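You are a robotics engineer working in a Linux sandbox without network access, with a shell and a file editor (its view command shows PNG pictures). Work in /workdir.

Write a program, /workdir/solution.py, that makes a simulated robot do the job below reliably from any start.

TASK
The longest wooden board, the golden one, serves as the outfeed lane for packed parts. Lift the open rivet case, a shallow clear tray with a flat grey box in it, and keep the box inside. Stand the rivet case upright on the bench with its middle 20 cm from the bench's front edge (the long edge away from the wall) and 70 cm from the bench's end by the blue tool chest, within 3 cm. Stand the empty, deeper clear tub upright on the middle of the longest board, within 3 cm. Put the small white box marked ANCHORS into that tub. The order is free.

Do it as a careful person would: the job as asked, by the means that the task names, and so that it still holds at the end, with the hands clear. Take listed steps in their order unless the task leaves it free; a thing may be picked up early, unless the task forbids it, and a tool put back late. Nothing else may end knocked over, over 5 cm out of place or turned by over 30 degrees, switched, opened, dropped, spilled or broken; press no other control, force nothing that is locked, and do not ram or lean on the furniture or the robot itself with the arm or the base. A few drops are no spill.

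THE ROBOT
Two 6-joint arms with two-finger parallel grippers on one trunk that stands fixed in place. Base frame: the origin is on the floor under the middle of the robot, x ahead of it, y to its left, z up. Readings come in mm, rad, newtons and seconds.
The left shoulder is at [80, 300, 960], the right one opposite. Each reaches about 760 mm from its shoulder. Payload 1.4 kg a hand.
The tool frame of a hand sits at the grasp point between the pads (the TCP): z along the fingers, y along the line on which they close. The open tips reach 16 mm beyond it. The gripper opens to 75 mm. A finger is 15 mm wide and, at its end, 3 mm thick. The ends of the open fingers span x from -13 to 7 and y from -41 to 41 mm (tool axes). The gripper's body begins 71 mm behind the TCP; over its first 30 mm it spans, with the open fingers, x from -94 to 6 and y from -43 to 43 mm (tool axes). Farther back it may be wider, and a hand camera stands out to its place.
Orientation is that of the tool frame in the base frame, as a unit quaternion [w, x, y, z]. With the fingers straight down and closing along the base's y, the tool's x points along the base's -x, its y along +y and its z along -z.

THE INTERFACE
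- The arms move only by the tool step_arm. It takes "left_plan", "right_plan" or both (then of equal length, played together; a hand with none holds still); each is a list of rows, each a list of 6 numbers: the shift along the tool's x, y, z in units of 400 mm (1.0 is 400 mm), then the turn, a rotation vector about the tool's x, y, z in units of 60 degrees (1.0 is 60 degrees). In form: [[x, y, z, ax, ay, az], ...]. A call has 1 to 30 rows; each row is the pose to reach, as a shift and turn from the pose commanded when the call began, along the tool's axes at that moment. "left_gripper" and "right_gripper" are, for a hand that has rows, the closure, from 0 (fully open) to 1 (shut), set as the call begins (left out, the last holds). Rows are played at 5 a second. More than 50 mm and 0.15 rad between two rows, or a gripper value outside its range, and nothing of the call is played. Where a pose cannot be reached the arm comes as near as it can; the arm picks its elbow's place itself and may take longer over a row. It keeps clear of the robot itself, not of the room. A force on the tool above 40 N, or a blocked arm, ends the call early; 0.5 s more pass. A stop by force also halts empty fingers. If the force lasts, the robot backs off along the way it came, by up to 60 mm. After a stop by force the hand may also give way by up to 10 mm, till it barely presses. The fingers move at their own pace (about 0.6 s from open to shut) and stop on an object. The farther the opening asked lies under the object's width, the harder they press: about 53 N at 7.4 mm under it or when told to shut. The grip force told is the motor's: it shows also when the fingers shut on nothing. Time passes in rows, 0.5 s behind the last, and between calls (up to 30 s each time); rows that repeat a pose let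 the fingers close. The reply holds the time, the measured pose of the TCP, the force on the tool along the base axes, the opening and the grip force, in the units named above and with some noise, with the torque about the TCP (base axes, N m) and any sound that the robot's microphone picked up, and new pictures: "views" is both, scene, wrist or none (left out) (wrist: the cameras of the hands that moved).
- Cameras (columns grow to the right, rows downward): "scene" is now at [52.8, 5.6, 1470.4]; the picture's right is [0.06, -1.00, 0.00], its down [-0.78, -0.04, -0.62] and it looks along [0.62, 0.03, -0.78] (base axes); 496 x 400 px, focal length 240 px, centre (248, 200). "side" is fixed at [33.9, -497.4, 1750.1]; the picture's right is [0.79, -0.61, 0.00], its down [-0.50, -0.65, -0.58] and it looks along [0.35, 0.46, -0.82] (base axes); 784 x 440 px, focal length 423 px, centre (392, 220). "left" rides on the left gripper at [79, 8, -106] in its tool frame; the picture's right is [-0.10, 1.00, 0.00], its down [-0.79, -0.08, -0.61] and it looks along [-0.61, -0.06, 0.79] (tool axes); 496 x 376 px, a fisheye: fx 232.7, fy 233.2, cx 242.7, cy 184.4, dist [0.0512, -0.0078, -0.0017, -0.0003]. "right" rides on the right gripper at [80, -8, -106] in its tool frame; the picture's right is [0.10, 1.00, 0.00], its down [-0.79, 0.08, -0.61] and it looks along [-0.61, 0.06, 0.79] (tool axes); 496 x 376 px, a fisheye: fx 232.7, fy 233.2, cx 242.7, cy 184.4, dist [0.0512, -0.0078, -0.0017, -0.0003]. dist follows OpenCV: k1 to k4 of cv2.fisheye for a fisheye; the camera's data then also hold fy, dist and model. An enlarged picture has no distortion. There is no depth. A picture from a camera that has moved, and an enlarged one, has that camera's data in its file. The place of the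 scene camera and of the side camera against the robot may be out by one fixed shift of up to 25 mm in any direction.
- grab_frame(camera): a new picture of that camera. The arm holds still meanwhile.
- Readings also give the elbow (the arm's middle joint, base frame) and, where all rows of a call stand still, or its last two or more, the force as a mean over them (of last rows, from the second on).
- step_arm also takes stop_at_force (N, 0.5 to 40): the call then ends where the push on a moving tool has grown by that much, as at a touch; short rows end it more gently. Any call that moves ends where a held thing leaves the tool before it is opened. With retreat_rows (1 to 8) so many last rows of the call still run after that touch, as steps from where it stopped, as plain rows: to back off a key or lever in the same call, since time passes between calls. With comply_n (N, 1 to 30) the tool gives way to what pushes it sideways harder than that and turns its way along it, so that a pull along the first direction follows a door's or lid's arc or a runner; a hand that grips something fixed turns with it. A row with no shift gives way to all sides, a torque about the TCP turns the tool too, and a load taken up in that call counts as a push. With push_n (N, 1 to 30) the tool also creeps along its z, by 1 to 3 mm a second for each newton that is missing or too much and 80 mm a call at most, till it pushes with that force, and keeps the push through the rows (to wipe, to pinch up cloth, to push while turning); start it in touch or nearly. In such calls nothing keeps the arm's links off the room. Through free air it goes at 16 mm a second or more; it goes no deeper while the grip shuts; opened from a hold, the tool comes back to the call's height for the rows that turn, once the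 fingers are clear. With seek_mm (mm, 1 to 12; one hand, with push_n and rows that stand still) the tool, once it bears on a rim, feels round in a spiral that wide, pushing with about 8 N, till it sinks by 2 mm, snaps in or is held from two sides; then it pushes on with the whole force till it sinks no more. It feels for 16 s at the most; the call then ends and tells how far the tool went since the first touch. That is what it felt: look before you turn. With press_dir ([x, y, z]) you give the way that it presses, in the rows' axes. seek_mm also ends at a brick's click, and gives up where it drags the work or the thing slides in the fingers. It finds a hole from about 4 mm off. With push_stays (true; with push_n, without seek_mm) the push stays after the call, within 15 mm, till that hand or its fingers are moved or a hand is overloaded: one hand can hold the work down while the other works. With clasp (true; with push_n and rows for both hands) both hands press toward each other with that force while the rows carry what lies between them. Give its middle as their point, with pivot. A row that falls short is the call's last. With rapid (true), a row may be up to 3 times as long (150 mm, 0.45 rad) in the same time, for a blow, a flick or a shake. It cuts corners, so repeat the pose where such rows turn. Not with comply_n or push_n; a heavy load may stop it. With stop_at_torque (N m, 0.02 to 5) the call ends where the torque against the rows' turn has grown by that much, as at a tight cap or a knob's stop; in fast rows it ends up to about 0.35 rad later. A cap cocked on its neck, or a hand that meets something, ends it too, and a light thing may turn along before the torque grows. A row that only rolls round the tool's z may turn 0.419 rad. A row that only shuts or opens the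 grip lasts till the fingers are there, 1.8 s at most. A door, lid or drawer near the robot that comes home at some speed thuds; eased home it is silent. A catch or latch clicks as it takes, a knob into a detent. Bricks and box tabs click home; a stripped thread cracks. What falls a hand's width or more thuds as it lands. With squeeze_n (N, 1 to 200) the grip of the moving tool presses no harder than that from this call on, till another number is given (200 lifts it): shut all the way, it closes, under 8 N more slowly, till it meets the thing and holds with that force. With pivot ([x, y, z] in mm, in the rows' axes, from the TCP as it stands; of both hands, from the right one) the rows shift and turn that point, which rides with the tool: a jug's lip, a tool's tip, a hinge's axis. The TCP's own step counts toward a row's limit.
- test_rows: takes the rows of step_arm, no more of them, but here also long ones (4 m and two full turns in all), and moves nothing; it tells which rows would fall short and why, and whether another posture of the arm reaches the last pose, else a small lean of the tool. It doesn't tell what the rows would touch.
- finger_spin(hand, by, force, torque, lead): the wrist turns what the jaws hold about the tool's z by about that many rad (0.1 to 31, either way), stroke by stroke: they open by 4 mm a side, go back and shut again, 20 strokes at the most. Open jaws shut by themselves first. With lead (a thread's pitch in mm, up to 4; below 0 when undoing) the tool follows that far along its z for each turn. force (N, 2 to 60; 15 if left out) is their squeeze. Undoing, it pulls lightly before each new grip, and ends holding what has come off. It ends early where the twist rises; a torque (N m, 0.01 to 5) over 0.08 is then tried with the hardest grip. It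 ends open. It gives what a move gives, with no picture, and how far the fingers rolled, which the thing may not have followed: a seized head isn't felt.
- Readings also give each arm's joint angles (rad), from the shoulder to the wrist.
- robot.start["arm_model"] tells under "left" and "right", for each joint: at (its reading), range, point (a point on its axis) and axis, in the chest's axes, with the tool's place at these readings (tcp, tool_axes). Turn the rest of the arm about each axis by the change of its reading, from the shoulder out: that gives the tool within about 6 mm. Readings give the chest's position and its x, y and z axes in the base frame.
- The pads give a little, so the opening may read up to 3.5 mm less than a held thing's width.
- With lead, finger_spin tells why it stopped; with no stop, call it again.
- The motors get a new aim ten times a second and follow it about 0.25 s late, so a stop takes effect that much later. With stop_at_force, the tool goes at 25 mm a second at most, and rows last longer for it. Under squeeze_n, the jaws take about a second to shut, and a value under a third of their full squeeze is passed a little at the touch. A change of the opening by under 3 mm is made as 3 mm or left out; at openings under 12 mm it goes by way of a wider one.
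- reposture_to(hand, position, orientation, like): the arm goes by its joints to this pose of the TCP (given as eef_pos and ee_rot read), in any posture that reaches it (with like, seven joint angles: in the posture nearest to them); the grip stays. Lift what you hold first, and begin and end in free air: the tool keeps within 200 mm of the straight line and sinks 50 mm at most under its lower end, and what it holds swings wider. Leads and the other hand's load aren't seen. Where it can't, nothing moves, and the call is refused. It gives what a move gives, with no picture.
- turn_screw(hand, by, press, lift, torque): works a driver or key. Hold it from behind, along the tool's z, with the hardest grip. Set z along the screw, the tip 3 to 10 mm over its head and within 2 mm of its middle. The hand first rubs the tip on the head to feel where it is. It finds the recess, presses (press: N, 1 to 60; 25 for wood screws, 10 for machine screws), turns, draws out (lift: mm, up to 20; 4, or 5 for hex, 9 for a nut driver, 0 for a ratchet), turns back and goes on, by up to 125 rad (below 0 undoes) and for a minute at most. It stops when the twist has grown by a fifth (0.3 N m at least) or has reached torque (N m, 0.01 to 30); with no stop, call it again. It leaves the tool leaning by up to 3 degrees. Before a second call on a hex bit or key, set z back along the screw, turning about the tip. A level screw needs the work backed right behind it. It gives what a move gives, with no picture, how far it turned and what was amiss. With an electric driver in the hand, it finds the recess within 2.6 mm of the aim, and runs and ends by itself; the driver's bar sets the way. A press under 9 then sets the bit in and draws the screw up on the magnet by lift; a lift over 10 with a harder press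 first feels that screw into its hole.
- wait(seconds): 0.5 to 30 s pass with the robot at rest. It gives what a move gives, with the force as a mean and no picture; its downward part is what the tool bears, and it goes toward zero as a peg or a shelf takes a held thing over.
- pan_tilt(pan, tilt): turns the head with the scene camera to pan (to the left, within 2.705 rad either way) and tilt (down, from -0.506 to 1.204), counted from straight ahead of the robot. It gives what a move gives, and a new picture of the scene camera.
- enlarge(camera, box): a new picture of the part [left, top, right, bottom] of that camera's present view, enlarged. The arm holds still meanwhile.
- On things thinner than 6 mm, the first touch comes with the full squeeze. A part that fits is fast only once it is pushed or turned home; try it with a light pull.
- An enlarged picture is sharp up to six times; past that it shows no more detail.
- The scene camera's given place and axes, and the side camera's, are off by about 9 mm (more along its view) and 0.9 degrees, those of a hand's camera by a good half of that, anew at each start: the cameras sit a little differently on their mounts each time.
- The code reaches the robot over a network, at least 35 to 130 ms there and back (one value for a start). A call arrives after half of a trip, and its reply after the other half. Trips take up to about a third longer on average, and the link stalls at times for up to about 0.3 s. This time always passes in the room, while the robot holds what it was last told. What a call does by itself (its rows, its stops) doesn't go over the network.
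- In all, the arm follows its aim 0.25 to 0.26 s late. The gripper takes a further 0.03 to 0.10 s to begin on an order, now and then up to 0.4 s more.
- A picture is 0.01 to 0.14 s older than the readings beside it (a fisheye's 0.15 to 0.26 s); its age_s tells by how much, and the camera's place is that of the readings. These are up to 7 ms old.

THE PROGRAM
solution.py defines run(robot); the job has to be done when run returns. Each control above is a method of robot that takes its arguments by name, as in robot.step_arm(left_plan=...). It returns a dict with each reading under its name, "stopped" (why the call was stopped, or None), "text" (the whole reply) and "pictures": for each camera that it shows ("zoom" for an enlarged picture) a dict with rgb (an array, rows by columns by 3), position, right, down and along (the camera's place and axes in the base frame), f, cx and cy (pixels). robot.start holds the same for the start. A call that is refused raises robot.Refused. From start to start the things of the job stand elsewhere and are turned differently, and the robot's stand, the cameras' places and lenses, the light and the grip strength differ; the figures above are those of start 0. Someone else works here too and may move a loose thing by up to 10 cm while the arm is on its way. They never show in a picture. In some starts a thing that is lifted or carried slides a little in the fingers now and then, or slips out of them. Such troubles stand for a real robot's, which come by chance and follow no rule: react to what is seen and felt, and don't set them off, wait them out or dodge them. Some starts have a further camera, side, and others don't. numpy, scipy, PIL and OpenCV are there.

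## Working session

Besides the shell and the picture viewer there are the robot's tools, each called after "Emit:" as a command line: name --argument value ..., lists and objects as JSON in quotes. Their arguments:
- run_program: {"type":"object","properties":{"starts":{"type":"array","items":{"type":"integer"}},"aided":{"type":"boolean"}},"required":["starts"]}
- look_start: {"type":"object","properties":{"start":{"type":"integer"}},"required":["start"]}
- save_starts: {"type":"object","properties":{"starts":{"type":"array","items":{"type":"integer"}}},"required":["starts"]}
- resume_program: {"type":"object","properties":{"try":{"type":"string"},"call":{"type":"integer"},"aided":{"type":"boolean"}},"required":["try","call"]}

Start 0 reads:
time_s: 0.0
left_eef_pos: [303.3, 302.3, 1032.4]
left_ee_rot: [-0.006, 0.0, 1.0, 0.003]
left_wrist_force: [0.9, 1.2, 0.3]
left_wrist_torque: [0.03, 0.02, 0.01]
left_grip_width: 74.9
left_grasp_force: 0.0
left_joint angles: [-0.005, 0.087, 0.0, 1.527, 1.539, 1.578, -0.005]
left_elbow: [103.1, 300.2, 1223.1]
right_eef_pos: [237.7, -460.4, 1033.6]
right_ee_rot: [0.002, 0.005, 1.0, 0.003]
right_wrist_force: [0.2, 0.4, -0.5]
right_wrist_torque: [0.01, -0.06, -0.02]
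right_grip_width: 74.9
right_grasp_force: 0.1
right_joint angles: [-0.632, 0.026, 0.0, 1.585, 1.531, 1.564, -0.623]
right_elbow: [82.1, -316.0, 1224.1]
chest position: [-0.2, -0.0, 960.0]
chest axes: [[1.0, 0.0, 0.0], [0.0, 1.0, 0.0], [0.0, 0.0, 1.0]]
head pan, tilt: [0.056, 0.901]
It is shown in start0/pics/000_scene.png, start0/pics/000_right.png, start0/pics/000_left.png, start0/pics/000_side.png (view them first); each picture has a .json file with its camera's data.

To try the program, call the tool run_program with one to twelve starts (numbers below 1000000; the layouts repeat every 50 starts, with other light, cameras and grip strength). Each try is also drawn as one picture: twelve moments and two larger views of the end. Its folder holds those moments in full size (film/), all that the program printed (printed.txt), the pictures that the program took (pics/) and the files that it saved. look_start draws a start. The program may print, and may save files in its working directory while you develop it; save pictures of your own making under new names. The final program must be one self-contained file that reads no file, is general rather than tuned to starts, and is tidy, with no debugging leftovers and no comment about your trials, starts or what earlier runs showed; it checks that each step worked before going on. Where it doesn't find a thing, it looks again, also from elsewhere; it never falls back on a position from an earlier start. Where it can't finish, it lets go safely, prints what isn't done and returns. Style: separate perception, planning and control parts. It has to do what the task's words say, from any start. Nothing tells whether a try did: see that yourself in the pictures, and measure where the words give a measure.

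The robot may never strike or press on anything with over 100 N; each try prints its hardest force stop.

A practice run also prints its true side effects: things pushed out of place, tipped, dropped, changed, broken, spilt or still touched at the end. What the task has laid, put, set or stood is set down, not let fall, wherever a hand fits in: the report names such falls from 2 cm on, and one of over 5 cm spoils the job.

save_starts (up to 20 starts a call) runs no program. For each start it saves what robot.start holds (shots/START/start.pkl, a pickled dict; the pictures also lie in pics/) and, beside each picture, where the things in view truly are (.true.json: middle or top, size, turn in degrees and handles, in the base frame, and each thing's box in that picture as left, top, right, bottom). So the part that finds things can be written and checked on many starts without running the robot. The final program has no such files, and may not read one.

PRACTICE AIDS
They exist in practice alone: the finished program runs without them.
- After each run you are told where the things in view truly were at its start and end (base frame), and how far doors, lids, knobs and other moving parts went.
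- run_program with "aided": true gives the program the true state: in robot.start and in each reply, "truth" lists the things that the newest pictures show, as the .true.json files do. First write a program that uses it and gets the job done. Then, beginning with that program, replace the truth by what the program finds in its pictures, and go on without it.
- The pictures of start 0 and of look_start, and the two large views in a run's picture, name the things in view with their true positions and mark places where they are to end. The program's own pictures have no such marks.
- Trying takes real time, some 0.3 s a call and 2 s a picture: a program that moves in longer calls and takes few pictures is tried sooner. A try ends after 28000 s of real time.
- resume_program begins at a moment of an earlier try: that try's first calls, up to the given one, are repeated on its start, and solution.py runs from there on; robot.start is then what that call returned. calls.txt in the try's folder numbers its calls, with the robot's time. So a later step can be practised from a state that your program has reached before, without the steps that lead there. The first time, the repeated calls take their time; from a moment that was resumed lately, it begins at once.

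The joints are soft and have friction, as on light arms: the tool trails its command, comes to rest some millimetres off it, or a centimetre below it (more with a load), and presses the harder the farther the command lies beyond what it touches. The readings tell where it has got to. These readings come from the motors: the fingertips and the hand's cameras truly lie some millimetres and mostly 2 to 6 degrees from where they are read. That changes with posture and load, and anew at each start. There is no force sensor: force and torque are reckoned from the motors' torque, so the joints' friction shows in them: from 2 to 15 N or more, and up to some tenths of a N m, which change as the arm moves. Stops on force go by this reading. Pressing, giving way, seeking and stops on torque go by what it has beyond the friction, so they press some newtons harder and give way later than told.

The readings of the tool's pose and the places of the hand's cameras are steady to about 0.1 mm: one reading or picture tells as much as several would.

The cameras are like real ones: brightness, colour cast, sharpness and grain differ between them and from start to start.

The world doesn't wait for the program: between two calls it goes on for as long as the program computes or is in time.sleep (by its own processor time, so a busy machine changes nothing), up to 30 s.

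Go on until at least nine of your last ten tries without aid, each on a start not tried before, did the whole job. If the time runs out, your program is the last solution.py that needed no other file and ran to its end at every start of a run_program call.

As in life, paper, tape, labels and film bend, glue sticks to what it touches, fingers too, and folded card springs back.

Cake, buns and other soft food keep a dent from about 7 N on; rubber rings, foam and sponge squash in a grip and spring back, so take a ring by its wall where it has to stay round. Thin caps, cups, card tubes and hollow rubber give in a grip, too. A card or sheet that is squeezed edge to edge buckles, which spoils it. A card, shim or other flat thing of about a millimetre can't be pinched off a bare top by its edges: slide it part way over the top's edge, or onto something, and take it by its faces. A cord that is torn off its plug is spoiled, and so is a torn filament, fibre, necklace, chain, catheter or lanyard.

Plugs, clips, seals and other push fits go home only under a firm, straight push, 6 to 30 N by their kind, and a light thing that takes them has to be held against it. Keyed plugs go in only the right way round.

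```bash
cd /workdir && ls -laR . | head -50 && cat start0/pics/*.json && nproc && free -g && python3 -c "import cv2, scipy, numpy; print(cv2.__version__, scipy.__version__, numpy.__version__)"
```

```text
.:
total 16
drwxr-xr-x  4 agent agent 4096 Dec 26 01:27 .
drwxr-xr-x 22 root  root  4096 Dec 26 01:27 ..
drwxr-xr-x  2 agent agent 4096 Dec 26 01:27 pics
drwxr-xr-x  3 agent agent 4096 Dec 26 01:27 start0

./pics:
total 8
drwxr-xr-x 2 agent agent 4096 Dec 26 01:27 .
drwxr-xr-x 4 agent agent 4096 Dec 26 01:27 ..

./start0:
total 12
drwxr-xr-x 3 agent agent 4096 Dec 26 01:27 .
drwxr-xr-x 4 agent agent 4096 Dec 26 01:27 ..
drwxr-xr-x 2 agent agent 4096 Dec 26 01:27 pics

./start0/pics:
total 1564
drwxr-xr-x 2 agent agent   4096 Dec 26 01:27 .
drwxr-xr-x 3 agent agent   4096 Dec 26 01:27 ..
-rw-r--r-- 1 agent agent    274 Jan  1  1970 000_left.json
-rw-r--r-- 1 agent agent 253244 Jan  1  1970 000_left.png
-rw-r--r-- 1 agent agent    275 Jan  1  1970 000_right.json
-rw-r--r-- 1 agent agent 296741 Jan  1  1970 000_right.png
-rw-r--r-- 1 agent agent    193 Jan  1  1970 000_scene.json
-rw-r--r-- 1 agent agent 354692 Jan  1  1970 000_scene.png
-rw-r--r-- 1 agent agent    195 Jan  1  1970 000_side.json
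-rw-r--r-- 1 agent agent 664837 Jan  1  1970 000_side.png
{"position": [225.4, 309.9, 1139.6], "right": [0.0986, 0.9951, 0.006], "down": [0.7955, -0.0824, 0.6004], "along": [0.5979, -0.0544, -0.7997], "f": 232.7, "cx": 242.7, "cy": 184.4, "fy": 233.2, "dist": [0.0512, -0.0078, -0.0017, -0.0003], "model": "fisheye", "age_s": 0.176}{"position": [156.7, -467.7, 1138.9], "right": [-0.0869, 0.9962, 0.0061], "down": [0.7865, 0.0649, 0.6142], "along": [0.6114, 0.0582, -0.7892], "f": 232.7, "cx": 242.7, "cy": 184.4, "fy": 233.2, "dist": [0.0512, -0.0078, -0.0017, -0.0003], "model": "fisheye", "age_s": 0.201}{"position": [52.8, 5.6, 1470.4], "right": [0.0562, -0.9984, 0.0], "down": [-0.7823, -0.0441, -0.6213], "along": [0.6203, 0.0349, -0.7836], "f": 240.3, "cx": 248.0, "cy": 200.0, "age_s": 0.041}{"position": [33.9, -497.4, 1750.1], "right": [0.7939, -0.608, 0.0], "down": [-0.4974, -0.6495, -0.5751], "along": [0.3497, 0.4565, -0.8181], "f": 422.6, "cx": 392.0, "cy": 220.0, "age_s": 0.022}2
               total        used        free      shared  buff/cache   available
Mem:               3           0           3           0           0           3
Swap:              0           0           0
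4.12.0 1.16.1 2.3.5
```

View /workdir/start0/pics/000_scene.png

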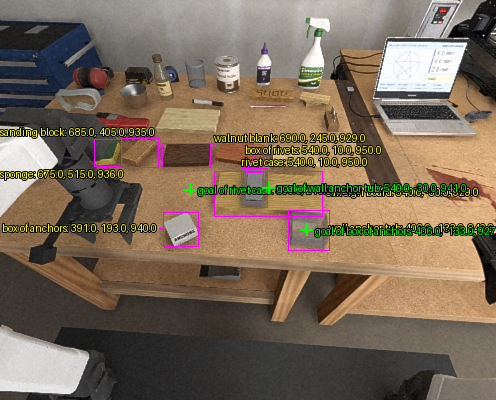

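View /workdir/start0/pics/000_side.png

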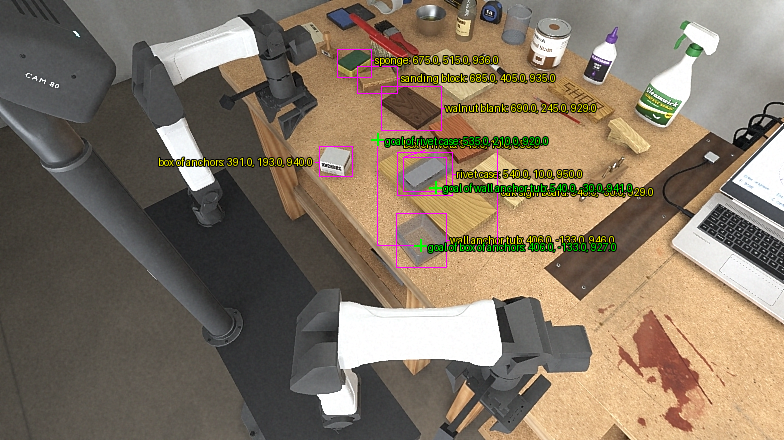

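View /workdir/start0/pics/000_left.png

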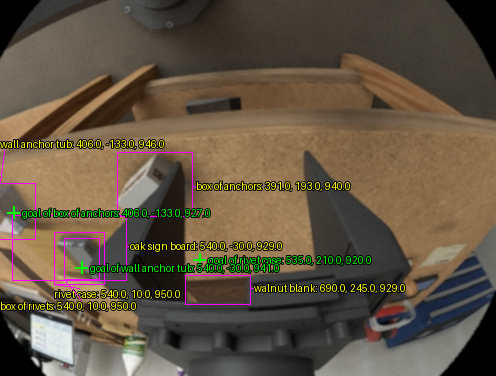

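View /workdir/start0/pics/000_right.png

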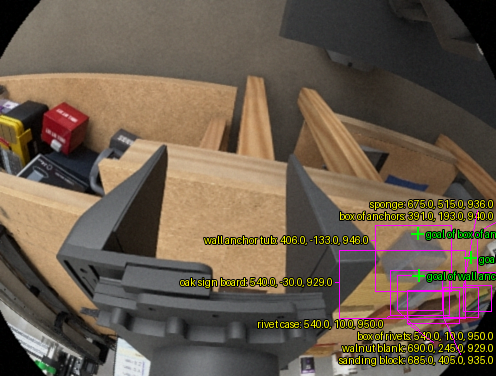

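Emit:
save_starts --starts '[0,1,2,3,4,5,6,7,8,9,10,11,12,13,14,15,16,17,18,19]'

```text
shots/0: start.pkl, pics/000_scene.true.json, pics/000_right.true.json, pics/000_left.true.json, pics/000_side.true.json
shots/1: start.pkl, pics/000_scene.true.json, pics/000_right.true.json, pics/000_left.true.json, pics/000_side.true.json
shots/2: start.pkl, pics/000_scene.true.json, pics/000_right.true.json, pics/000_left.true.json, pics/000_side.true.json
shots/3: start.pkl, pics/000_scene.true.json, pics/000_right.true.json, pics/000_left.true.json, pics/000_side.true.json
shots/4: start.pkl, pics/000_scene.true.json, pics/000_right.true.json, pics/000_left.true.json, pics/000_side.true.json
shots/5: start.pkl, pics/000_scene.true.json, pics/000_right.true.json, pics/000_left.true.json, pics/000_side.true.json
shots/6: start.pkl, pics/000_scene.true.json, pics/000_right.true.json, pics/000_left.true.json, pics/000_side.true.json
shots/7: start.pkl, pics/000_scene.true.json, pics/000_right.true.json, pics/000_left.true.json, pics/000_side.true.json
shots/8: start.pkl, pics/000_scene.true.json, pics/000_right.true.json, pics/000_left.true.json, pics/000_side.true.json
shots/9: start.pkl, pics/000_scene.true.json, pics/000_right.true.json, pics/000_left.true.json, pics/000_side.true.json
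shots/10: start.pkl, pics/000_scene.true.json, pics/000_right.true.json, pics/000_left.true.json, pics/000_side.true.json
shots/11: start.pkl, pics/000_scene.true.json, pics/000_right.true.json, pics/000_left.true.json, pics/000_side.true.json
shots/12: start.pkl, pics/000_scene.true.json, pics/000_right.true.json, pics/000_left.true.json, pics/000_side.true.json
shots/13: start.pkl, pics/000_scene.true.json, pics/000_right.true.json, pics/000_left.true.json, pics/000_side.true.json
shots/14: start.pkl, pics/000_scene.true.json, pics/000_right.true.json, pics/000_left.true.json, pics/000_side.true.json
shots/15: start.pkl, pics/000_scene.true.json, pics/000_right.true.json, pics/000_left.true.json, pics/000_side.true.json
shots/16: start.pkl, pics/000_scene.true.json, pics/000_right.true.json, pics/000_left.true.json, pics/000_side.true.json
shots/17: start.pkl, pics/000_scene.true.json, pics/000_right.true.json, pics/000_left.true.json, pics/000_side.true.json
shots/18: start.pkl, pics/000_scene.true.json, pics/000_right.true.json, pics/000_left.true.json, pics/000_side.true.json
shots/19: start.pkl, pics/000_scene.true.json, pics/000_right.true.json, pics/000_left.true.json, pics/000_side.true.json
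```

```bash
cd /workdir && ls shots/0 shots/0/pics && cat shots/0/pics/000_scene.true.json && echo && cat shots/0/pics/000_side.true.json && python3 -c "
import pickle
s=pickle.load(open('shots/0/start.pkl','rb'))
for k,v in s.items():
    if k=='pictures':
        for c,p in v.items():
            print(c,{a:(b if a!='rgb' else b.shape) for a,b in p.items()})
    else: print(k,repr(v))
"
```

```text
shots/0:
pics
start.pkl

shots/0/pics:
000_left.json
000_left.png
000_left.true.json
000_right.json
000_right.png
000_right.true.json
000_scene.json
000_scene.png
000_scene.true.json
000_side.json
000_side.png
000_side.true.json
{"time_s": 0.0, "things": [{"name": "rivet case", "centre": [540.0, 10.0, 950.0], "size": [70.0, 130.0, 25.0], "yaw": -90.0, "tilt": 0, "foot_top_z": [938.0, 963.0], "box": [241, 168, 267, 207]}, {"name": "bench wing top", "top": [820.0, 280.0, 920.0], "size": [1200.0, 900.0], "yaw": -90.0}, {"name": "wall anchor tub", "centre": [406.0, -133.0, 946.0], "size": [90.0, 80.0, 52.0], "yaw": -94.0, "tilt": 0, "foot_top_z": [920.0, 972.0], "box": [288, 210, 329, 250]}, {"name": "oak sign board", "centre": [540.0, -30.0, 929.0], "size": [300.0, 140.0, 18.0], "yaw": -90.0, "tilt": 0, "foot_top_z": [920.0, 938.0], "box": [214, 171, 322, 216]}, {"name": "box of anchors", "centre": [391.0, 193.0, 940.0], "size": [66.0, 56.0, 40.0], "yaw": -55.0, "tilt": 0, "foot_top_z": [920.0, 960.0], "box": [163, 212, 198, 246]}, {"name": "box of rivets", "centre": [540.0, 10.0, 950.0], "size": [46.0, 106.0, 16.0], "yaw": -90.0, "tilt": 0, "foot_top_z": [942.0, 958.0], "box": [245, 172, 263, 203]}, {"name": "walnut blank", "centre": [690.0, 245.0, 929.0], "size": [150.0, 100.0, 18.0], "yaw": -84.0, "tilt": 0, "foot_top_z": [920.0, 938.0], "box": [162, 143, 210, 167]}, {"name":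 "sanding block", "centre": [685.0, 405.0, 935.0], "size": [110.0, 62.0, 30.0], "yaw": -18.0, "tilt": 0, "foot_top_z": [920.0, 950.0], "box": [121, 138, 158, 167]}, {"name": "sponge", "centre": [675.0, 515.0, 936.0], "corners": [[725.0, 494.0, 949.0], [713.0, 553.0, 923.0], [625.0, 536.0, 923.0], [637.0, 477.0, 937.0]], "top_z": 952.0, "box": [94, 139, 121, 166]}]}
{"time_s": 0.0, "things": [{"name": "rivet case", "centre": [540.0, 10.0, 950.0], "size": [70.0, 130.0, 25.0], "yaw": -90.0, "tilt": 0, "foot_top_z": [938.0, 963.0], "box": [397, 152, 452, 195]}, {"name": "bench wing top", "top": [820.0, 280.0, 920.0], "size": [1200.0, 900.0], "yaw": -90.0}, {"name": "wall anchor tub", "centre": [406.0, -133.0, 946.0], "size": [90.0, 80.0, 52.0], "yaw": -94.0, "tilt": 0, "foot_top_z": [920.0, 972.0], "box": [396, 213, 446, 267]}, {"name": "oak sign board", "centre": [540.0, -30.0, 929.0], "size": [300.0, 140.0, 18.0], "yaw": -90.0, "tilt": 0, "foot_top_z": [920.0, 938.0], "box": [377, 141, 497, 245]}, {"name": "box of anchors", "centre": [391.0, 193.0, 940.0], "size": [66.0, 56.0, 40.0], "yaw": -55.0, "tilt": 0, "foot_top_z": [920.0, 960.0], "box": [319, 146, 352, 176]}, {"name": "box of rivets", "centre": [540.0, 10.0, 950.0], "size": [46.0, 106.0, 16.0], "yaw": -90.0, "tilt": 0, "foot_top_z": [942.0, 958.0], "box": [403, 157, 446, 191]}, {"name": "walnut blank", "centre": [690.0, 245.0, 929.0], "size": [150.0, 100.0, 18.0], "yaw": -84.0, "tilt": 0, "foot_top_z": [920.0, 938.0], "box": [381, 86, 441, 130]}, {"name": "sanding block", "centre": [685.0, 405.0, 935.0], "size": [110.0, 62.0, 30.0], "yaw": -18.0, "tilt": 0, "foot_top_z": [920.0, 950.0], "box": [357, 66, 397, 93]}, {"name": "sponge", "centre": [675.0, 515.0, 936.0], "corners": [[725.0, 494.0, 949.0], [713.0, 553.0,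 923.0], [625.0, 536.0, 923.0], [637.0, 477.0, 937.0]], "top_z": 952.0, "box": [337, 49, 371, 77]}]}stopped None
text 'time_s: 0.0\nleft_eef_pos: [303.3, 302.3, 1032.4]\nleft_ee_rot: [-0.006, 0.0, 1.0, 0.003]\nleft_wrist_force: [0.9, 1.2, 0.3]\nleft_wrist_torque: [0.03, 0.02, 0.01]\nleft_grip_width: 74.9\nleft_grasp_force: 0.0\nleft_joint angles: [-0.005, 0.087, 0.0, 1.527, 1.539, 1.578, -0.005]\nleft_elbow: [103.1, 300.2, 1223.1]\nright_eef_pos: [237.7, -460.4, 1033.6]\nright_ee_rot: [0.002, 0.005, 1.0, 0.003]\nright_wrist_force: [0.2, 0.4, -0.5]\nright_wrist_torque: [0.01, -0.06, -0.02]\nright_grip_width: 74.9\nright_grasp_force: 0.1\nright_joint angles: [-0.632, 0.026, 0.0, 1.585, 1.531, 1.564, -0.623]\nright_elbow: [82.1, -316.0, 1224.1]\nchest position: [-0.2, -0.0, 960.0]\nchest axes: [[1.0, 0.0, 0.0], [0.0, 1.0, 0.0], [0.0, 0.0, 1.0]]\nhead pan, tilt: [0.056, 0.901]'
time_s 0.0
left_eef_pos [303.3, 302.3, 1032.4]
left_ee_rot [-0.006, 0.0, 1.0, 0.003]
left_wrist_force [0.9, 1.2, 0.3]
left_wrist_torque [0.03, 0.02, 0.01]
left_grip_width 74.9
left_grasp_force 0.0
left_joint angles [-0.005, 0.087, 0.0, 1.527, 1.539, 1.578, -0.005]
left_elbow [103.1, 300.2, 1223.1]
right_eef_pos [237.7, -460.4, 1033.6]
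right_ee_rot [0.002, 0.005, 1.0, 0.003]
right_wrist_force [0.2, 0.4, -0.5]
right_wrist_torque [0.01, -0.06, -0.02]
right_grip_width 74.9
right_grasp_force 0.1
right_joint angles [-0.632, 0.026, 0.0, 1.585, 1.531, 1.564, -0.623]
right_elbow [82.1, -316.0, 1224.1]
chest position [-0.2, -0.0, 960.0]
chest axes [[1.0, 0.0, 0.0], [0.0, 1.0, 0.0], [0.0, 0.0, 1.0]]
head pan, tilt [0.056, 0.901]
scene {'position': array([  52.8,    5.6, 1470.4]), 'right': array([ 0.0562, -0.9984,  0.    ]), 'down': array([-0.7823, -0.0441, -0.6213]), 'along': array([ 0.6203,  0.0349, -0.7836]), 'f': 240.3, 'cx': 248.0, 'cy': 200.0, 'age_s': 0.041, 'rgb': (400, 496, 3)}
right {'position': array([ 156.7, -467.7, 1138.9]), 'right': array([-0.0869,  0.9962,  0.0061]), 'down': array([0.7865, 0.0649, 0.6142]), 'along': array([ 0.6114,  0.0582, -0.7892]), 'f': 232.7, 'cx': 242.7, 'cy': 184.4, 'fy': 233.2, 'dist': array([ 0.0512, -0.0078, -0.0017, -0.0003]), 'model': 'fisheye', 'age_s': 0.201, 'rgb': (376, 496, 3)}
left {'position': array([ 225.4,  309.9, 1139.6]), 'right': array([0.0986, 0.9951, 0.006 ]), 'down': array([ 0.7955, -0.0824,  0.6004]), 'along': array([ 0.5979, -0.0544, -0.7997]), 'f': 232.7, 'cx': 242.7, 'cy': 184.4, 'fy': 233.2, 'dist': array([ 0.0512, -0.0078, -0.0017, -0.0003]), 'model': 'fisheye', 'age_s': 0.176, 'rgb': (376, 496, 3)}
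side {'position': array([  33.9, -497.4, 1750.1]), 'right': array([ 0.7939, -0.608 ,  0.    ]), 'down': array([-0.4974, -0.6495, -0.5751]), 'along': array([ 0.3497,  0.4565, -0.8181]), 'f': 422.6, 'cx': 392.0, 'cy': 220.0, 'age_s': 0.022, 'rgb': (440, 784, 3)}
arm_model {'left': {'at': [-0.00454, 0.08744, 0.0, 1.52786, 1.53903, 1.57743, -0.00454], 'range': [[-2.58309, 3.01942], [-1.53589, 2.05949], [0.0, 0.0], [0.03491, 3.05433], [-1.53589, 1.53589], [0.03491, 3.10669], [-2.05949, 2.05949]], 'point': [[60.0, 300.0, -40.9], [80.0, 300.1, 0.0], [80.0, 300.1, 0.0], [103.0, 300.2, 263.0], [350.5, 301.3, 312.0], [389.0, 301.5, 237.6], [349.1, 301.6, 202.8]], 'axis': [[0.0, 0.0, -1.0], [-0.0046, 1.0, 0.0], [0.0, 0.0, 0.0], [-0.0046, 1.0, 0.0], [-0.0046, 1.0, 0.0], [0.9999, 0.0046, -0.0126], [0.0127, -0.0066, 0.9999]], 'slides': [False, False, False, False, False, False, False], 'tcp': [303.4, 302.4, 72.3], 'tool_axes': [[-0.9999, 0.0, 0.0127], [0.0001, 1.0, 0.0066], [-0.0127, 0.0066, -0.9999]]}, 'right': {'at': [-0.63216, 0.02566, 0.0, 1.58511, 1.53135, 1.56416, -0.62256], 'range': [[-2.58309, 3.01942], [-1.53589, 2.05949], [0.0, 0.0], [0.03491, 3.05433], [-1.53589, 1.53589], [0.03491, 3.10669], [-2.05949, 2.05949]], 'point': [[60.0, -300.0, -40.9], [76.1, -311.8, 0.0], [76.1, -311.8, 0.0], [81.6, -315.8, 263.9], [281.1, -461.9, 314.1], [312.9, -485.2, 240.0], [281.1, -461.7, 204.8]], 'axis': [[0.0, 0.0, 1.0], [0.5909, 0.8067, 0.0], [0.0, 0.0, 0.0], [0.5909, 0.8067, 0.0], [0.5909, 0.8067, 0.0], [-0.8067, 0.5909, 0.0005], [0.0035, 0.0057, -1.0]], 'slides': [False, False, False, False, False, False, False], 'tcp': [237.6, -460.5, 73.6], 'tool_axes': [[-0.9999, 0.0097, -0.0035], [0.0097, 0.9999, 0.0057], [0.0035, 0.0057, -1.0]]}}
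```

```bash
cd /workdir && cat > show_truth.py <<'E'
import json,pickle,sys,glob,os
for s in sorted(int(x) for x in os.listdir('shots')):
    st=pickle.load(open(f'shots/{s}/start.pkl','rb'))
    T={}
    for f in glob.glob(f'shots/{s}/pics/*.true.json'):
        for t in json.load(open(f))['things']: T[t['name']]=t
    print('==',s,list(st['pictures']),'L',st['left_eef_pos'],'R',st['right_eef_pos'],st['head pan, tilt'],st['pictures']['scene']['position'],st['pictures']['scene']['f'], st['chest position'])
    for n in sorted(T):
        t=T[n]
        print('   ',n,t.get('centre',t.get('top')),t.get('size'),t.get('yaw'),t.get('foot_top_z'))
E
python3 show_truth.py
```

```text
== 0 ['scene', 'right', 'left', 'side'] L [303.3, 302.3, 1032.4] R [237.7, -460.4, 1033.6] [0.056, 0.901] [  52.8    5.6 1470.4] 240.3 [-0.2, -0.0, 960.0]
    bench wing top [820.0, 280.0, 920.0] [1200.0, 900.0] -90.0 None
    box of anchors [391.0, 193.0, 940.0] [66.0, 56.0, 40.0] -55.0 [920.0, 960.0]
    box of rivets [540.0, 10.0, 950.0] [46.0, 106.0, 16.0] -90.0 [942.0, 958.0]
    oak sign board [540.0, -30.0, 929.0] [300.0, 140.0, 18.0] -90.0 [920.0, 938.0]
    rivet case [540.0, 10.0, 950.0] [70.0, 130.0, 25.0] -90.0 [938.0, 963.0]
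    sanding block [685.0, 405.0, 935.0] [110.0, 62.0, 30.0] -18.0 [920.0, 950.0]
    sponge [675.0, 515.0, 936.0] None None None
    wall anchor tub [406.0, -133.0, 946.0] [90.0, 80.0, 52.0] -94.0 [920.0, 972.0]
    walnut blank [690.0, 245.0, 929.0] [150.0, 100.0, 18.0] -84.0 [920.0, 938.0]
== 1 ['scene', 'right', 'left', 'side'] L [306.5, 299.8, 885.0] R [307.5, -302.8, 884.7] [-0.147, 0.977] [  45.3  -13.4 1463.1] 217.1 [0.1, -0.1, 959.8]
    bench wing top [870.0, 180.0, 920.0] [1200.0, 900.0] -90.0 None
    box of anchors [422.0, 39.0, 940.0] [66.0, 56.0, 40.0] 68.0 [920.0, 960.0]
    box of rivets [590.0, -90.0, 950.0] [46.0, 106.0, 16.0] -90.0 [942.0, 958.0]
    oak sign board [590.0, -130.0, 929.0] [300.0, 140.0, 18.0] -90.0 [920.0, 938.0]
    rivet case [590.0, -90.0, 950.0] [70.0, 130.0, 25.0] -90.0 [938.0, 963.0]
    sanding block [735.0, 305.0, 935.0] [110.0, 62.0, 30.0] -18.0 [920.0, 950.0]
    sponge [725.0, 415.0, 936.0] None None None
    wall anchor tub [429.0, -174.0, 946.0] [90.0, 80.0, 52.0] -80.0 [920.0, 972.0]
== 2 ['scene', 'right', 'left', 'side'] L [302.3, 300.4, 887.9] R [303.0, -298.1, 884.5] [-0.431, 0.93] [  41.7  -40.2 1467.6] 227.0 [-0.0, -0.1, 960.0]
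    bench wing top [870.0, 180.0, 920.0] [1200.0, 900.0] -90.0 None
    box of anchors [451.0, 80.0, 940.0] [66.0, 56.0, 40.0] -24.0 [920.0, 960.0]
    box of rivets [590.0, -90.0, 950.0] [46.0, 106.0, 16.0] -90.0 [942.0, 958.0]
    oak sign board [590.0, -130.0, 929.0] [300.0, 140.0, 18.0] -90.0 [920.0, 938.0]
    rivet case [590.0, -90.0, 950.0] [70.0, 130.0, 25.0] -90.0 [938.0, 963.0]
    sanding block [735.0, 305.0, 935.0] [110.0, 62.0, 30.0] -18.0 [920.0, 950.0]
    sponge [725.0, 415.0, 936.0] None None None
    wall anchor tub [440.0, -117.0, 946.0] [90.0, 80.0, 52.0] -14.0 [920.0, 972.0]
== 3 ['scene', 'right', 'left', 'side'] L [305.9, 302.0, 885.8] R [307.2, -300.2, 884.8] [-0.213, 0.852] [  54.6  -21.9 1475.4] 234.5 [0.2, -0.1, 959.9]
    bench wing top [920.0, 180.0, 920.0] [1200.0, 900.0] -90.0 None
    box of anchors [489.0, 0.0, 940.0] [66.0, 56.0, 40.0] -141.0 [920.0, 960.0]
    box of rivets [640.0, -90.0, 950.0] [46.0, 106.0, 16.0] -90.0 [942.0, 958.0]
    oak sign board [640.0, -130.0, 929.0] [300.0, 140.0, 18.0] -90.0 [920.0, 938.0]
    rivet case [640.0, -90.0, 950.0] [70.0, 130.0, 25.0] -90.0 [938.0, 963.0]
    wall anchor tub [500.0, -128.0, 946.0] [90.0, 80.0, 52.0] 122.0 [920.0, 972.0]
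== 4 ['scene', 'right', 'left', 'side'] L [306.5, 300.2, 885.3] R [306.3, -302.3, 884.5] [-0.438, 1.066] [  29.8  -35.5 1455.2] 208.8 [0.1, 0.1, 960.0]
    bench wing top [870.0, 180.0, 920.0] [1200.0, 900.0] -90.0 None
    box of anchors [437.0, 29.0, 940.0] [66.0, 56.0, 40.0] -12.0 [920.0, 960.0]
    box of rivets [590.0, -90.0, 950.0] [46.0, 106.0, 16.0] -90.0 [942.0, 958.0]
    oak sign board [590.0, -130.0, 929.0] [300.0, 140.0, 18.0] -90.0 [920.0, 938.0]
    rivet case [590.0, -90.0, 950.0] [70.0, 130.0, 25.0] -90.0 [938.0, 963.0]
    sanding block [735.0, 305.0, 935.0] [110.0, 62.0, 30.0] -18.0 [920.0, 950.0]
    sponge [725.0, 415.0, 936.0] None None None
    wall anchor tub [448.0, -137.0, 946.0] [90.0, 80.0, 52.0] -107.0 [920.0, 972.0]
== 5 ['scene', 'right', 'left', 'side'] L [394.6, 302.2, 893.1] R [397.8, -300.7, 884.3] [-0.229, 0.623] [  69.3  -26.9 1500.6] 196.0 [0.1, 0.0, 959.9]
    bench wing top [970.0, 230.0, 920.0] [1200.0, 900.0] -90.0 None
    box of anchors [546.0, 53.0, 940.0] [66.0, 56.0, 40.0] -160.0 [920.0, 960.0]
    box of rivets [690.0, -40.0, 950.0] [46.0, 106.0, 16.0] -90.0 [942.0, 958.0]
    oak sign board [690.0, -80.0, 929.0] [300.0, 140.0, 18.0] -90.0 [920.0, 938.0]
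    rivet case [690.0, -40.0, 950.0] [70.0, 130.0, 25.0] -90.0 [938.0, 963.0]
    sanding block [835.0, 355.0, 935.0] [110.0, 62.0, 30.0] -18.0 [920.0, 950.0]
    wall anchor tub [540.0, -106.0, 946.0] [90.0, 80.0, 52.0] 124.0 [920.0, 972.0]
== 6 ['scene', 'right', 'left', 'side'] L [306.7, 301.0, 1032.9] R [236.5, -462.9, 1034.4] [-0.496, 0.78] [  49.3  -51.6 1482.9] 232.3 [-0.0, -0.0, 960.1]
    bench wing top [870.0, 130.0, 920.0] [1200.0, 900.0] -90.0 None
    box of anchors [452.0, -11.0, 940.0] [66.0, 56.0, 40.0] -81.0 [920.0, 960.0]
    oak sign board [590.0, -180.0, 929.0] [300.0, 140.0, 18.0] -90.0 [920.0, 938.0]
    rivet case [590.0, -140.0, 950.0] [70.0, 130.0, 25.0] -90.0 [938.0, 963.0]
    rubber stamp [700.0, 475.0, 959.0] [62.0, 30.0, 78.0] -78.0 [920.0, 998.0]
    sanding block [735.0, 255.0, 935.0] [110.0, 62.0, 30.0] -18.0 [920.0, 950.0]
    sponge [725.0, 365.0, 936.0] None None None
    wall anchor tub [436.0, -324.0, 946.0] [90.0, 80.0, 52.0] -8.0 [920.0, 972.0]
== 7 ['scene', 'right', 'left', 'side'] L [306.5, 301.3, 884.9] R [306.5, -298.2, 884.5] [-0.098, 0.963] [  46.9   -9.1 1464.3] 230.1 [-0.0, 0.0, 959.9]
    bench wing top [870.0, 230.0, 920.0] [1200.0, 900.0] -90.0 None
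    box of anchors [423.0, 44.0, 940.0] [66.0, 56.0, 40.0] 126.0 [920.0, 960.0]
    box of rivets [590.0, -40.0, 950.0] [46.0, 106.0, 16.0] -90.0 [942.0, 958.0]
    oak sign board [590.0, -80.0, 929.0] [300.0, 140.0, 18.0] -90.0 [920.0, 938.0]
    rivet case [590.0, -40.0, 950.0] [70.0, 130.0, 25.0] -90.0 [938.0, 963.0]
    sanding block [735.0, 355.0, 935.0] [110.0, 62.0, 30.0] -18.0 [920.0, 950.0]
    wall anchor tub [429.0, -138.0, 946.0] [90.0, 80.0, 52.0] -151.0 [920.0, 972.0]
    walnut blank [740.0, 195.0, 929.0] [150.0, 100.0, 18.0] -84.0 [920.0, 938.0]
== 8 ['scene', 'right', 'left', 'side'] L [305.0, 300.6, 884.4] R [293.2, -377.8, 884.7] [-0.339, 1.019] [  37.3  -29.4 1459.3] 206.8 [0.0, -0.2, 960.0]
    bench wing top [870.0, 130.0, 920.0] [1200.0, 900.0] -90.0 None
    box of anchors [450.0, -146.0, 940.0] [66.0, 56.0, 40.0] 8.0 [920.0, 960.0]
    box of rivets [590.0, -140.0, 950.0] [46.0, 106.0, 16.0] -90.0 [942.0, 958.0]
    oak sign board [590.0, -180.0, 929.0] [300.0, 140.0, 18.0] -90.0 [920.0, 938.0]
    rivet case [590.0, -140.0, 950.0] [70.0, 130.0, 25.0] -90.0 [938.0, 963.0]
    rubber stamp [700.0, 475.0, 959.0] [62.0, 30.0, 78.0] -78.0 [920.0, 998.0]
    sanding block [735.0, 255.0, 935.0] [110.0, 62.0, 30.0] -18.0 [920.0, 950.0]
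    sponge [725.0, 365.0, 936.0] None None None
    wall anchor tub [429.0, -292.0, 946.0] [90.0, 80.0, 52.0] 34.0 [920.0, 972.0]
== 9 ['scene', 'right', 'left', 'side'] L [305.5, 299.9, 885.0] R [308.6, -302.6, 885.1] [-0.197, 0.766] [  61.3  -21.6 1484.5] 243.4 [0.1, 0.2, 960.1]
    bench wing top [870.0, 180.0, 920.0] [1200.0, 900.0] -90.0 None
    box of anchors [463.0, 98.0, 940.0] [66.0, 56.0, 40.0] -134.0 [920.0, 960.0]
    box of rivets [590.0, -90.0, 950.0] [46.0, 106.0, 16.0] -90.0 [942.0, 958.0]
    oak sign board [590.0, -130.0, 929.0] [300.0, 140.0, 18.0] -90.0 [920.0, 938.0]
    rivet case [590.0, -90.0, 950.0] [70.0, 130.0, 25.0] -90.0 [938.0, 963.0]
    sanding block [735.0, 305.0, 935.0] [110.0, 62.0, 30.0] -18.0 [920.0, 950.0]
    sponge [725.0, 415.0, 936.0] None None None
    wall anchor tub [429.0, -54.0, 946.0] [90.0, 80.0, 52.0] 167.0 [920.0, 972.0]
== 10 ['scene', 'right', 'left', 'side'] L [306.4, 300.3, 884.8] R [305.2, -302.6, 884.3] [-0.192, 0.89] [  52.1  -19.  1471.5] 232.2 [-0.1, -0.0, 960.1]
    bench wing top [870.0, 230.0, 920.0] [1200.0, 900.0] -90.0 None
    box of anchors [435.0, 132.0, 940.0] [66.0, 56.0, 40.0] 98.0 [920.0, 960.0]
    box of rivets [590.0, -40.0, 950.0] [46.0, 106.0, 16.0] -90.0 [942.0, 958.0]
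    oak sign board [590.0, -80.0, 929.0] [300.0, 140.0, 18.0] -90.0 [920.0, 938.0]
    rivet case [590.0, -40.0, 950.0] [70.0, 130.0, 25.0] -90.0 [938.0, 963.0]
    sanding block [735.0, 355.0, 935.0] [110.0, 62.0, 30.0] -18.0 [920.0, 950.0]
    wall anchor tub [460.0, -85.0, 946.0] [90.0, 80.0, 52.0] -90.0 [920.0, 972.0]
    walnut blank [740.0, 195.0, 929.0] [150.0, 100.0, 18.0] -84.0 [920.0, 938.0]
== 11 ['scene', 'right', 'left', 'side'] L [307.4, 300.6, 885.3] R [306.8, -302.5, 884.5] [-0.428, 0.74] [  55.2  -46.2 1487.2] 240.8 [-0.0, 0.1, 960.1]
    bench wing top [920.0, 130.0, 920.0] [1200.0, 900.0] -90.0 None
    box of anchors [475.0, -66.0, 940.0] [66.0, 56.0, 40.0] -112.0 [920.0, 960.0]
    box of rivets [640.0, -140.0, 950.0] [46.0, 106.0, 16.0] -90.0 [942.0, 958.0]
    oak sign board [640.0, -180.0, 929.0] [300.0, 140.0, 18.0] -90.0 [920.0, 938.0]
    rivet case [640.0, -140.0, 950.0] [70.0, 130.0, 25.0] -90.0 [938.0, 963.0]
    wall anchor tub [482.0, -306.0, 946.0] [90.0, 80.0, 52.0] -148.0 [920.0, 972.0]
== 12 ['scene', 'right', 'left', 'side'] L [307.2, 302.5, 885.1] R [306.3, -298.4, 884.4] [-0.222, 0.771] [  60.4  -23.9 1483.9] 213.1 [-0.1, 0.0, 960.1]
    bench wing top [920.0, 180.0, 920.0] [1200.0, 900.0] -90.0 None
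    box of anchors [496.0, 102.0, 940.0] [66.0, 56.0, 40.0] 174.0 [920.0, 960.0]
    box of rivets [640.0, -90.0, 950.0] [46.0, 106.0, 16.0] -90.0 [942.0, 958.0]
    oak sign board [640.0, -130.0, 929.0] [300.0, 140.0, 18.0] -90.0 [920.0, 938.0]
    rivet case [640.0, -90.0, 950.0] [70.0, 130.0, 25.0] -90.0 [938.0, 963.0]
    wall anchor tub [484.0, -214.0, 946.0] [90.0, 80.0, 52.0] -24.0 [920.0, 972.0]
== 13 ['scene', 'right', 'left', 'side'] L [306.9, 300.6, 884.5] R [291.8, -378.2, 883.8] [-0.234, 0.883] [  51.7  -23.3 1472.2] 252.5 [-0.1, 0.1, 960.2]
    bench wing top [870.0, 180.0, 920.0] [1200.0, 900.0] -90.0 None
    box of anchors [421.0, 82.0, 940.0] [66.0, 56.0, 40.0] -134.0 [920.0, 960.0]
    box of rivets [590.0, -90.0, 950.0] [46.0, 106.0, 16.0] -90.0 [942.0, 958.0]
    oak sign board [590.0, -130.0, 929.0] [300.0, 140.0, 18.0] -90.0 [920.0, 938.0]
    rivet case [590.0, -90.0, 950.0] [70.0, 130.0, 25.0] -90.0 [938.0, 963.0]
    sanding block [735.0, 305.0, 935.0] [110.0, 62.0, 30.0] -18.0 [920.0, 950.0]
    sponge [725.0, 415.0, 936.0] None None None
    wall anchor tub [422.0, -256.0, 946.0] [90.0, 80.0, 52.0] 85.0 [920.0, 972.0]
== 14 ['scene', 'right', 'left', 'side'] L [307.7, 302.4, 884.5] R [292.2, -377.7, 884.3] [-0.265, 0.862] [  52.6  -26.7 1474.2] 209.3 [-0.1, -0.1, 960.0]
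    bench wing top [870.0, 230.0, 920.0] [1200.0, 900.0] -90.0 None
    box of anchors [459.0, 79.0, 940.0] [66.0, 56.0, 40.0] -152.0 [920.0, 960.0]
    box of rivets [590.0, -40.0, 950.0] [46.0, 106.0, 16.0] -90.0 [942.0, 958.0]
    oak sign board [590.0, -80.0, 929.0] [300.0, 140.0, 18.0] -90.0 [920.0, 938.0]
    rivet case [590.0, -40.0, 950.0] [70.0, 130.0, 25.0] -90.0 [938.0, 963.0]
    sanding block [735.0, 355.0, 935.0] [110.0, 62.0, 30.0] -18.0 [920.0, 950.0]
    sponge [725.0, 465.0, 936.0] None None None
    wall anchor tub [429.0, -215.0, 946.0] [90.0, 80.0, 52.0] -5.0 [920.0, 972.0]
    walnut blank [740.0, 195.0, 929.0] [150.0, 100.0, 18.0] -84.0 [920.0, 938.0]
== 15 ['scene', 'right', 'left', 'side'] L [309.0, 300.2, 885.5] R [292.5, -376.8, 884.1] [-0.194, 0.909] [  50.5  -18.8 1469.6] 209.6 [-0.1, 0.2, 960.1]
    bench wing top [870.0, 130.0, 920.0] [1200.0, 900.0] -90.0 None
    box of anchors [421.0, 24.0, 940.0] [66.0, 56.0, 40.0] 81.0 [920.0, 960.0]
    box of rivets [590.0, -140.0, 950.0] [46.0, 106.0, 16.0] -90.0 [942.0, 958.0]
    oak sign board [590.0, -180.0, 929.0] [300.0, 140.0, 18.0] -90.0 [920.0, 938.0]
    rivet case [590.0, -140.0, 950.0] [70.0, 130.0, 25.0] -90.0 [938.0, 963.0]
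    rubber stamp [700.0, 475.0, 959.0] [62.0, 30.0, 78.0] -78.0 [920.0, 998.0]
    sanding block [735.0, 255.0, 935.0] [110.0, 62.0, 30.0] -18.0 [920.0, 950.0]
    sponge [725.0, 365.0, 936.0] None None None
    wall anchor tub [446.0, -227.0, 946.0] [90.0, 80.0, 52.0] -155.0 [920.0, 972.0]
== 16 ['scene', 'right', 'left', 'side'] L [302.6, 300.0, 887.8] R [306.2, -300.5, 884.6] [-0.316, 0.913] [  47.   -30.5 1469.2] 211.9 [-0.1, -0.0, 960.0]
    bench wing top [920.0, 130.0, 920.0] [1200.0, 900.0] -90.0 None
    box of anchors [467.0, 41.0, 940.0] [66.0, 56.0, 40.0] -73.0 [920.0, 960.0]
    box of rivets [640.0, -140.0, 950.0] [46.0, 106.0, 16.0] -90.0 [942.0, 958.0]
    oak sign board [640.0, -180.0, 929.0] [300.0, 140.0, 18.0] -90.0 [920.0, 938.0]
    rivet case [640.0, -140.0, 950.0] [70.0, 130.0, 25.0] -90.0 [938.0, 963.0]
    wall anchor tub [484.0, -152.0, 946.0] [90.0, 80.0, 52.0] 110.0 [920.0, 972.0]
== 17 ['scene', 'right', 'left', 'side'] L [305.8, 302.6, 884.8] R [292.8, -377.2, 884.5] [-0.143, 0.988] [  44.3  -13.  1462.1] 202.2 [0.1, 0.1, 960.0]
    bench wing top [870.0, 130.0, 920.0] [1200.0, 900.0] -90.0 None
    box of anchors [437.0, 9.0, 940.0] [66.0, 56.0, 40.0] -99.0 [920.0, 960.0]
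    box of rivets [590.0, -140.0, 950.0] [46.0, 106.0, 16.0] -90.0 [942.0, 958.0]
    oak sign board [590.0, -180.0, 929.0] [300.0, 140.0, 18.0] -90.0 [920.0, 938.0]
    rivet case [590.0, -140.0, 950.0] [70.0, 130.0, 25.0] -90.0 [938.0, 963.0]
    rubber stamp [700.0, 475.0, 959.0] [62.0, 30.0, 78.0] -78.0 [920.0, 998.0]
    sanding block [735.0, 255.0, 935.0] [110.0, 62.0, 30.0] -18.0 [920.0, 950.0]
    sponge [725.0, 365.0, 936.0] None None None
    wall anchor tub [437.0, -243.0, 946.0] [90.0, 80.0, 52.0] 96.0 [920.0, 972.0]
== 18 ['scene', 'right', 'left', 'side'] L [305.8, 299.9, 885.8] R [291.6, -377.9, 884.3] [-0.129, 0.908] [  51.6  -12.7 1469.7] 233.8 [-0.1, -0.0, 959.9]
    bench wing top [870.0, 180.0, 920.0] [1200.0, 900.0] -90.0 None
    box of anchors [451.0, 92.0, 940.0] [66.0, 56.0, 40.0] -96.0 [920.0, 960.0]
    box of rivets [590.0, -90.0, 950.0] [46.0, 106.0, 16.0] -90.0 [942.0, 958.0]
    oak sign board [590.0, -130.0, 929.0] [300.0, 140.0, 18.0] -90.0 [920.0, 938.0]
    rivet case [590.0, -90.0, 950.0] [70.0, 130.0, 25.0] -90.0 [938.0, 963.0]
    sanding block [735.0, 305.0, 935.0] [110.0, 62.0, 30.0] -18.0 [920.0, 950.0]
    sponge [725.0, 415.0, 936.0] None None None
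    wall anchor tub [447.0, -242.0, 946.0] [90.0, 80.0, 52.0] 48.0 [920.0, 972.0]
== 19 ['scene', 'right', 'left', 'side'] L [302.9, 298.6, 888.8] R [291.8, -377.6, 884.3] [-0.216, 0.761] [  61.1  -23.6 1484.8] 229.2 [-0.0, -0.0, 959.8]
    bench wing top [870.0, 130.0, 920.0] [1200.0, 900.0] -90.0 None
    box of anchors [435.0, -49.0, 940.0] [66.0, 56.0, 40.0] -174.0 [920.0, 960.0]
    box of rivets [590.0, -140.0, 950.0] [46.0, 106.0, 16.0] -90.0 [942.0, 958.0]
    oak sign board [590.0, -180.0, 929.0] [300.0, 140.0, 18.0] -90.0 [920.0, 938.0]
    rivet case [590.0, -140.0, 950.0] [70.0, 130.0, 25.0] -90.0 [938.0, 963.0]
    rubber stamp [700.0, 475.0, 959.0] [62.0, 30.0, 78.0] -78.0 [920.0, 998.0]
    sanding block [735.0, 255.0, 935.0] [110.0, 62.0, 30.0] -18.0 [920.0, 950.0]
    sponge [725.0, 365.0, 936.0] None None None
    wall anchor tub [450.0, -252.0, 946.0] [90.0, 80.0, 52.0] 118.0 [920.0, 972.0]
```

```bash
cd /workdir && mkdir -p view && python3 -c "
import cv2,numpy as np
for k in range(0,20,6):
    ims=[]
    for s in range(k,k+6):
        im=cv2.imread(f'shots/{min(s,19)}/pics/000_scene.png')
        cv2.putText(im,str(s),(5,390),0,1,(0,255,255),2)
        ims.append(im)
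    cv2.imwrite(f'view/m{k}.png',np.vstack([np.hstack(ims[:3]),np.hstack(ims[3:])]))
"
```

```text
(no output)
```

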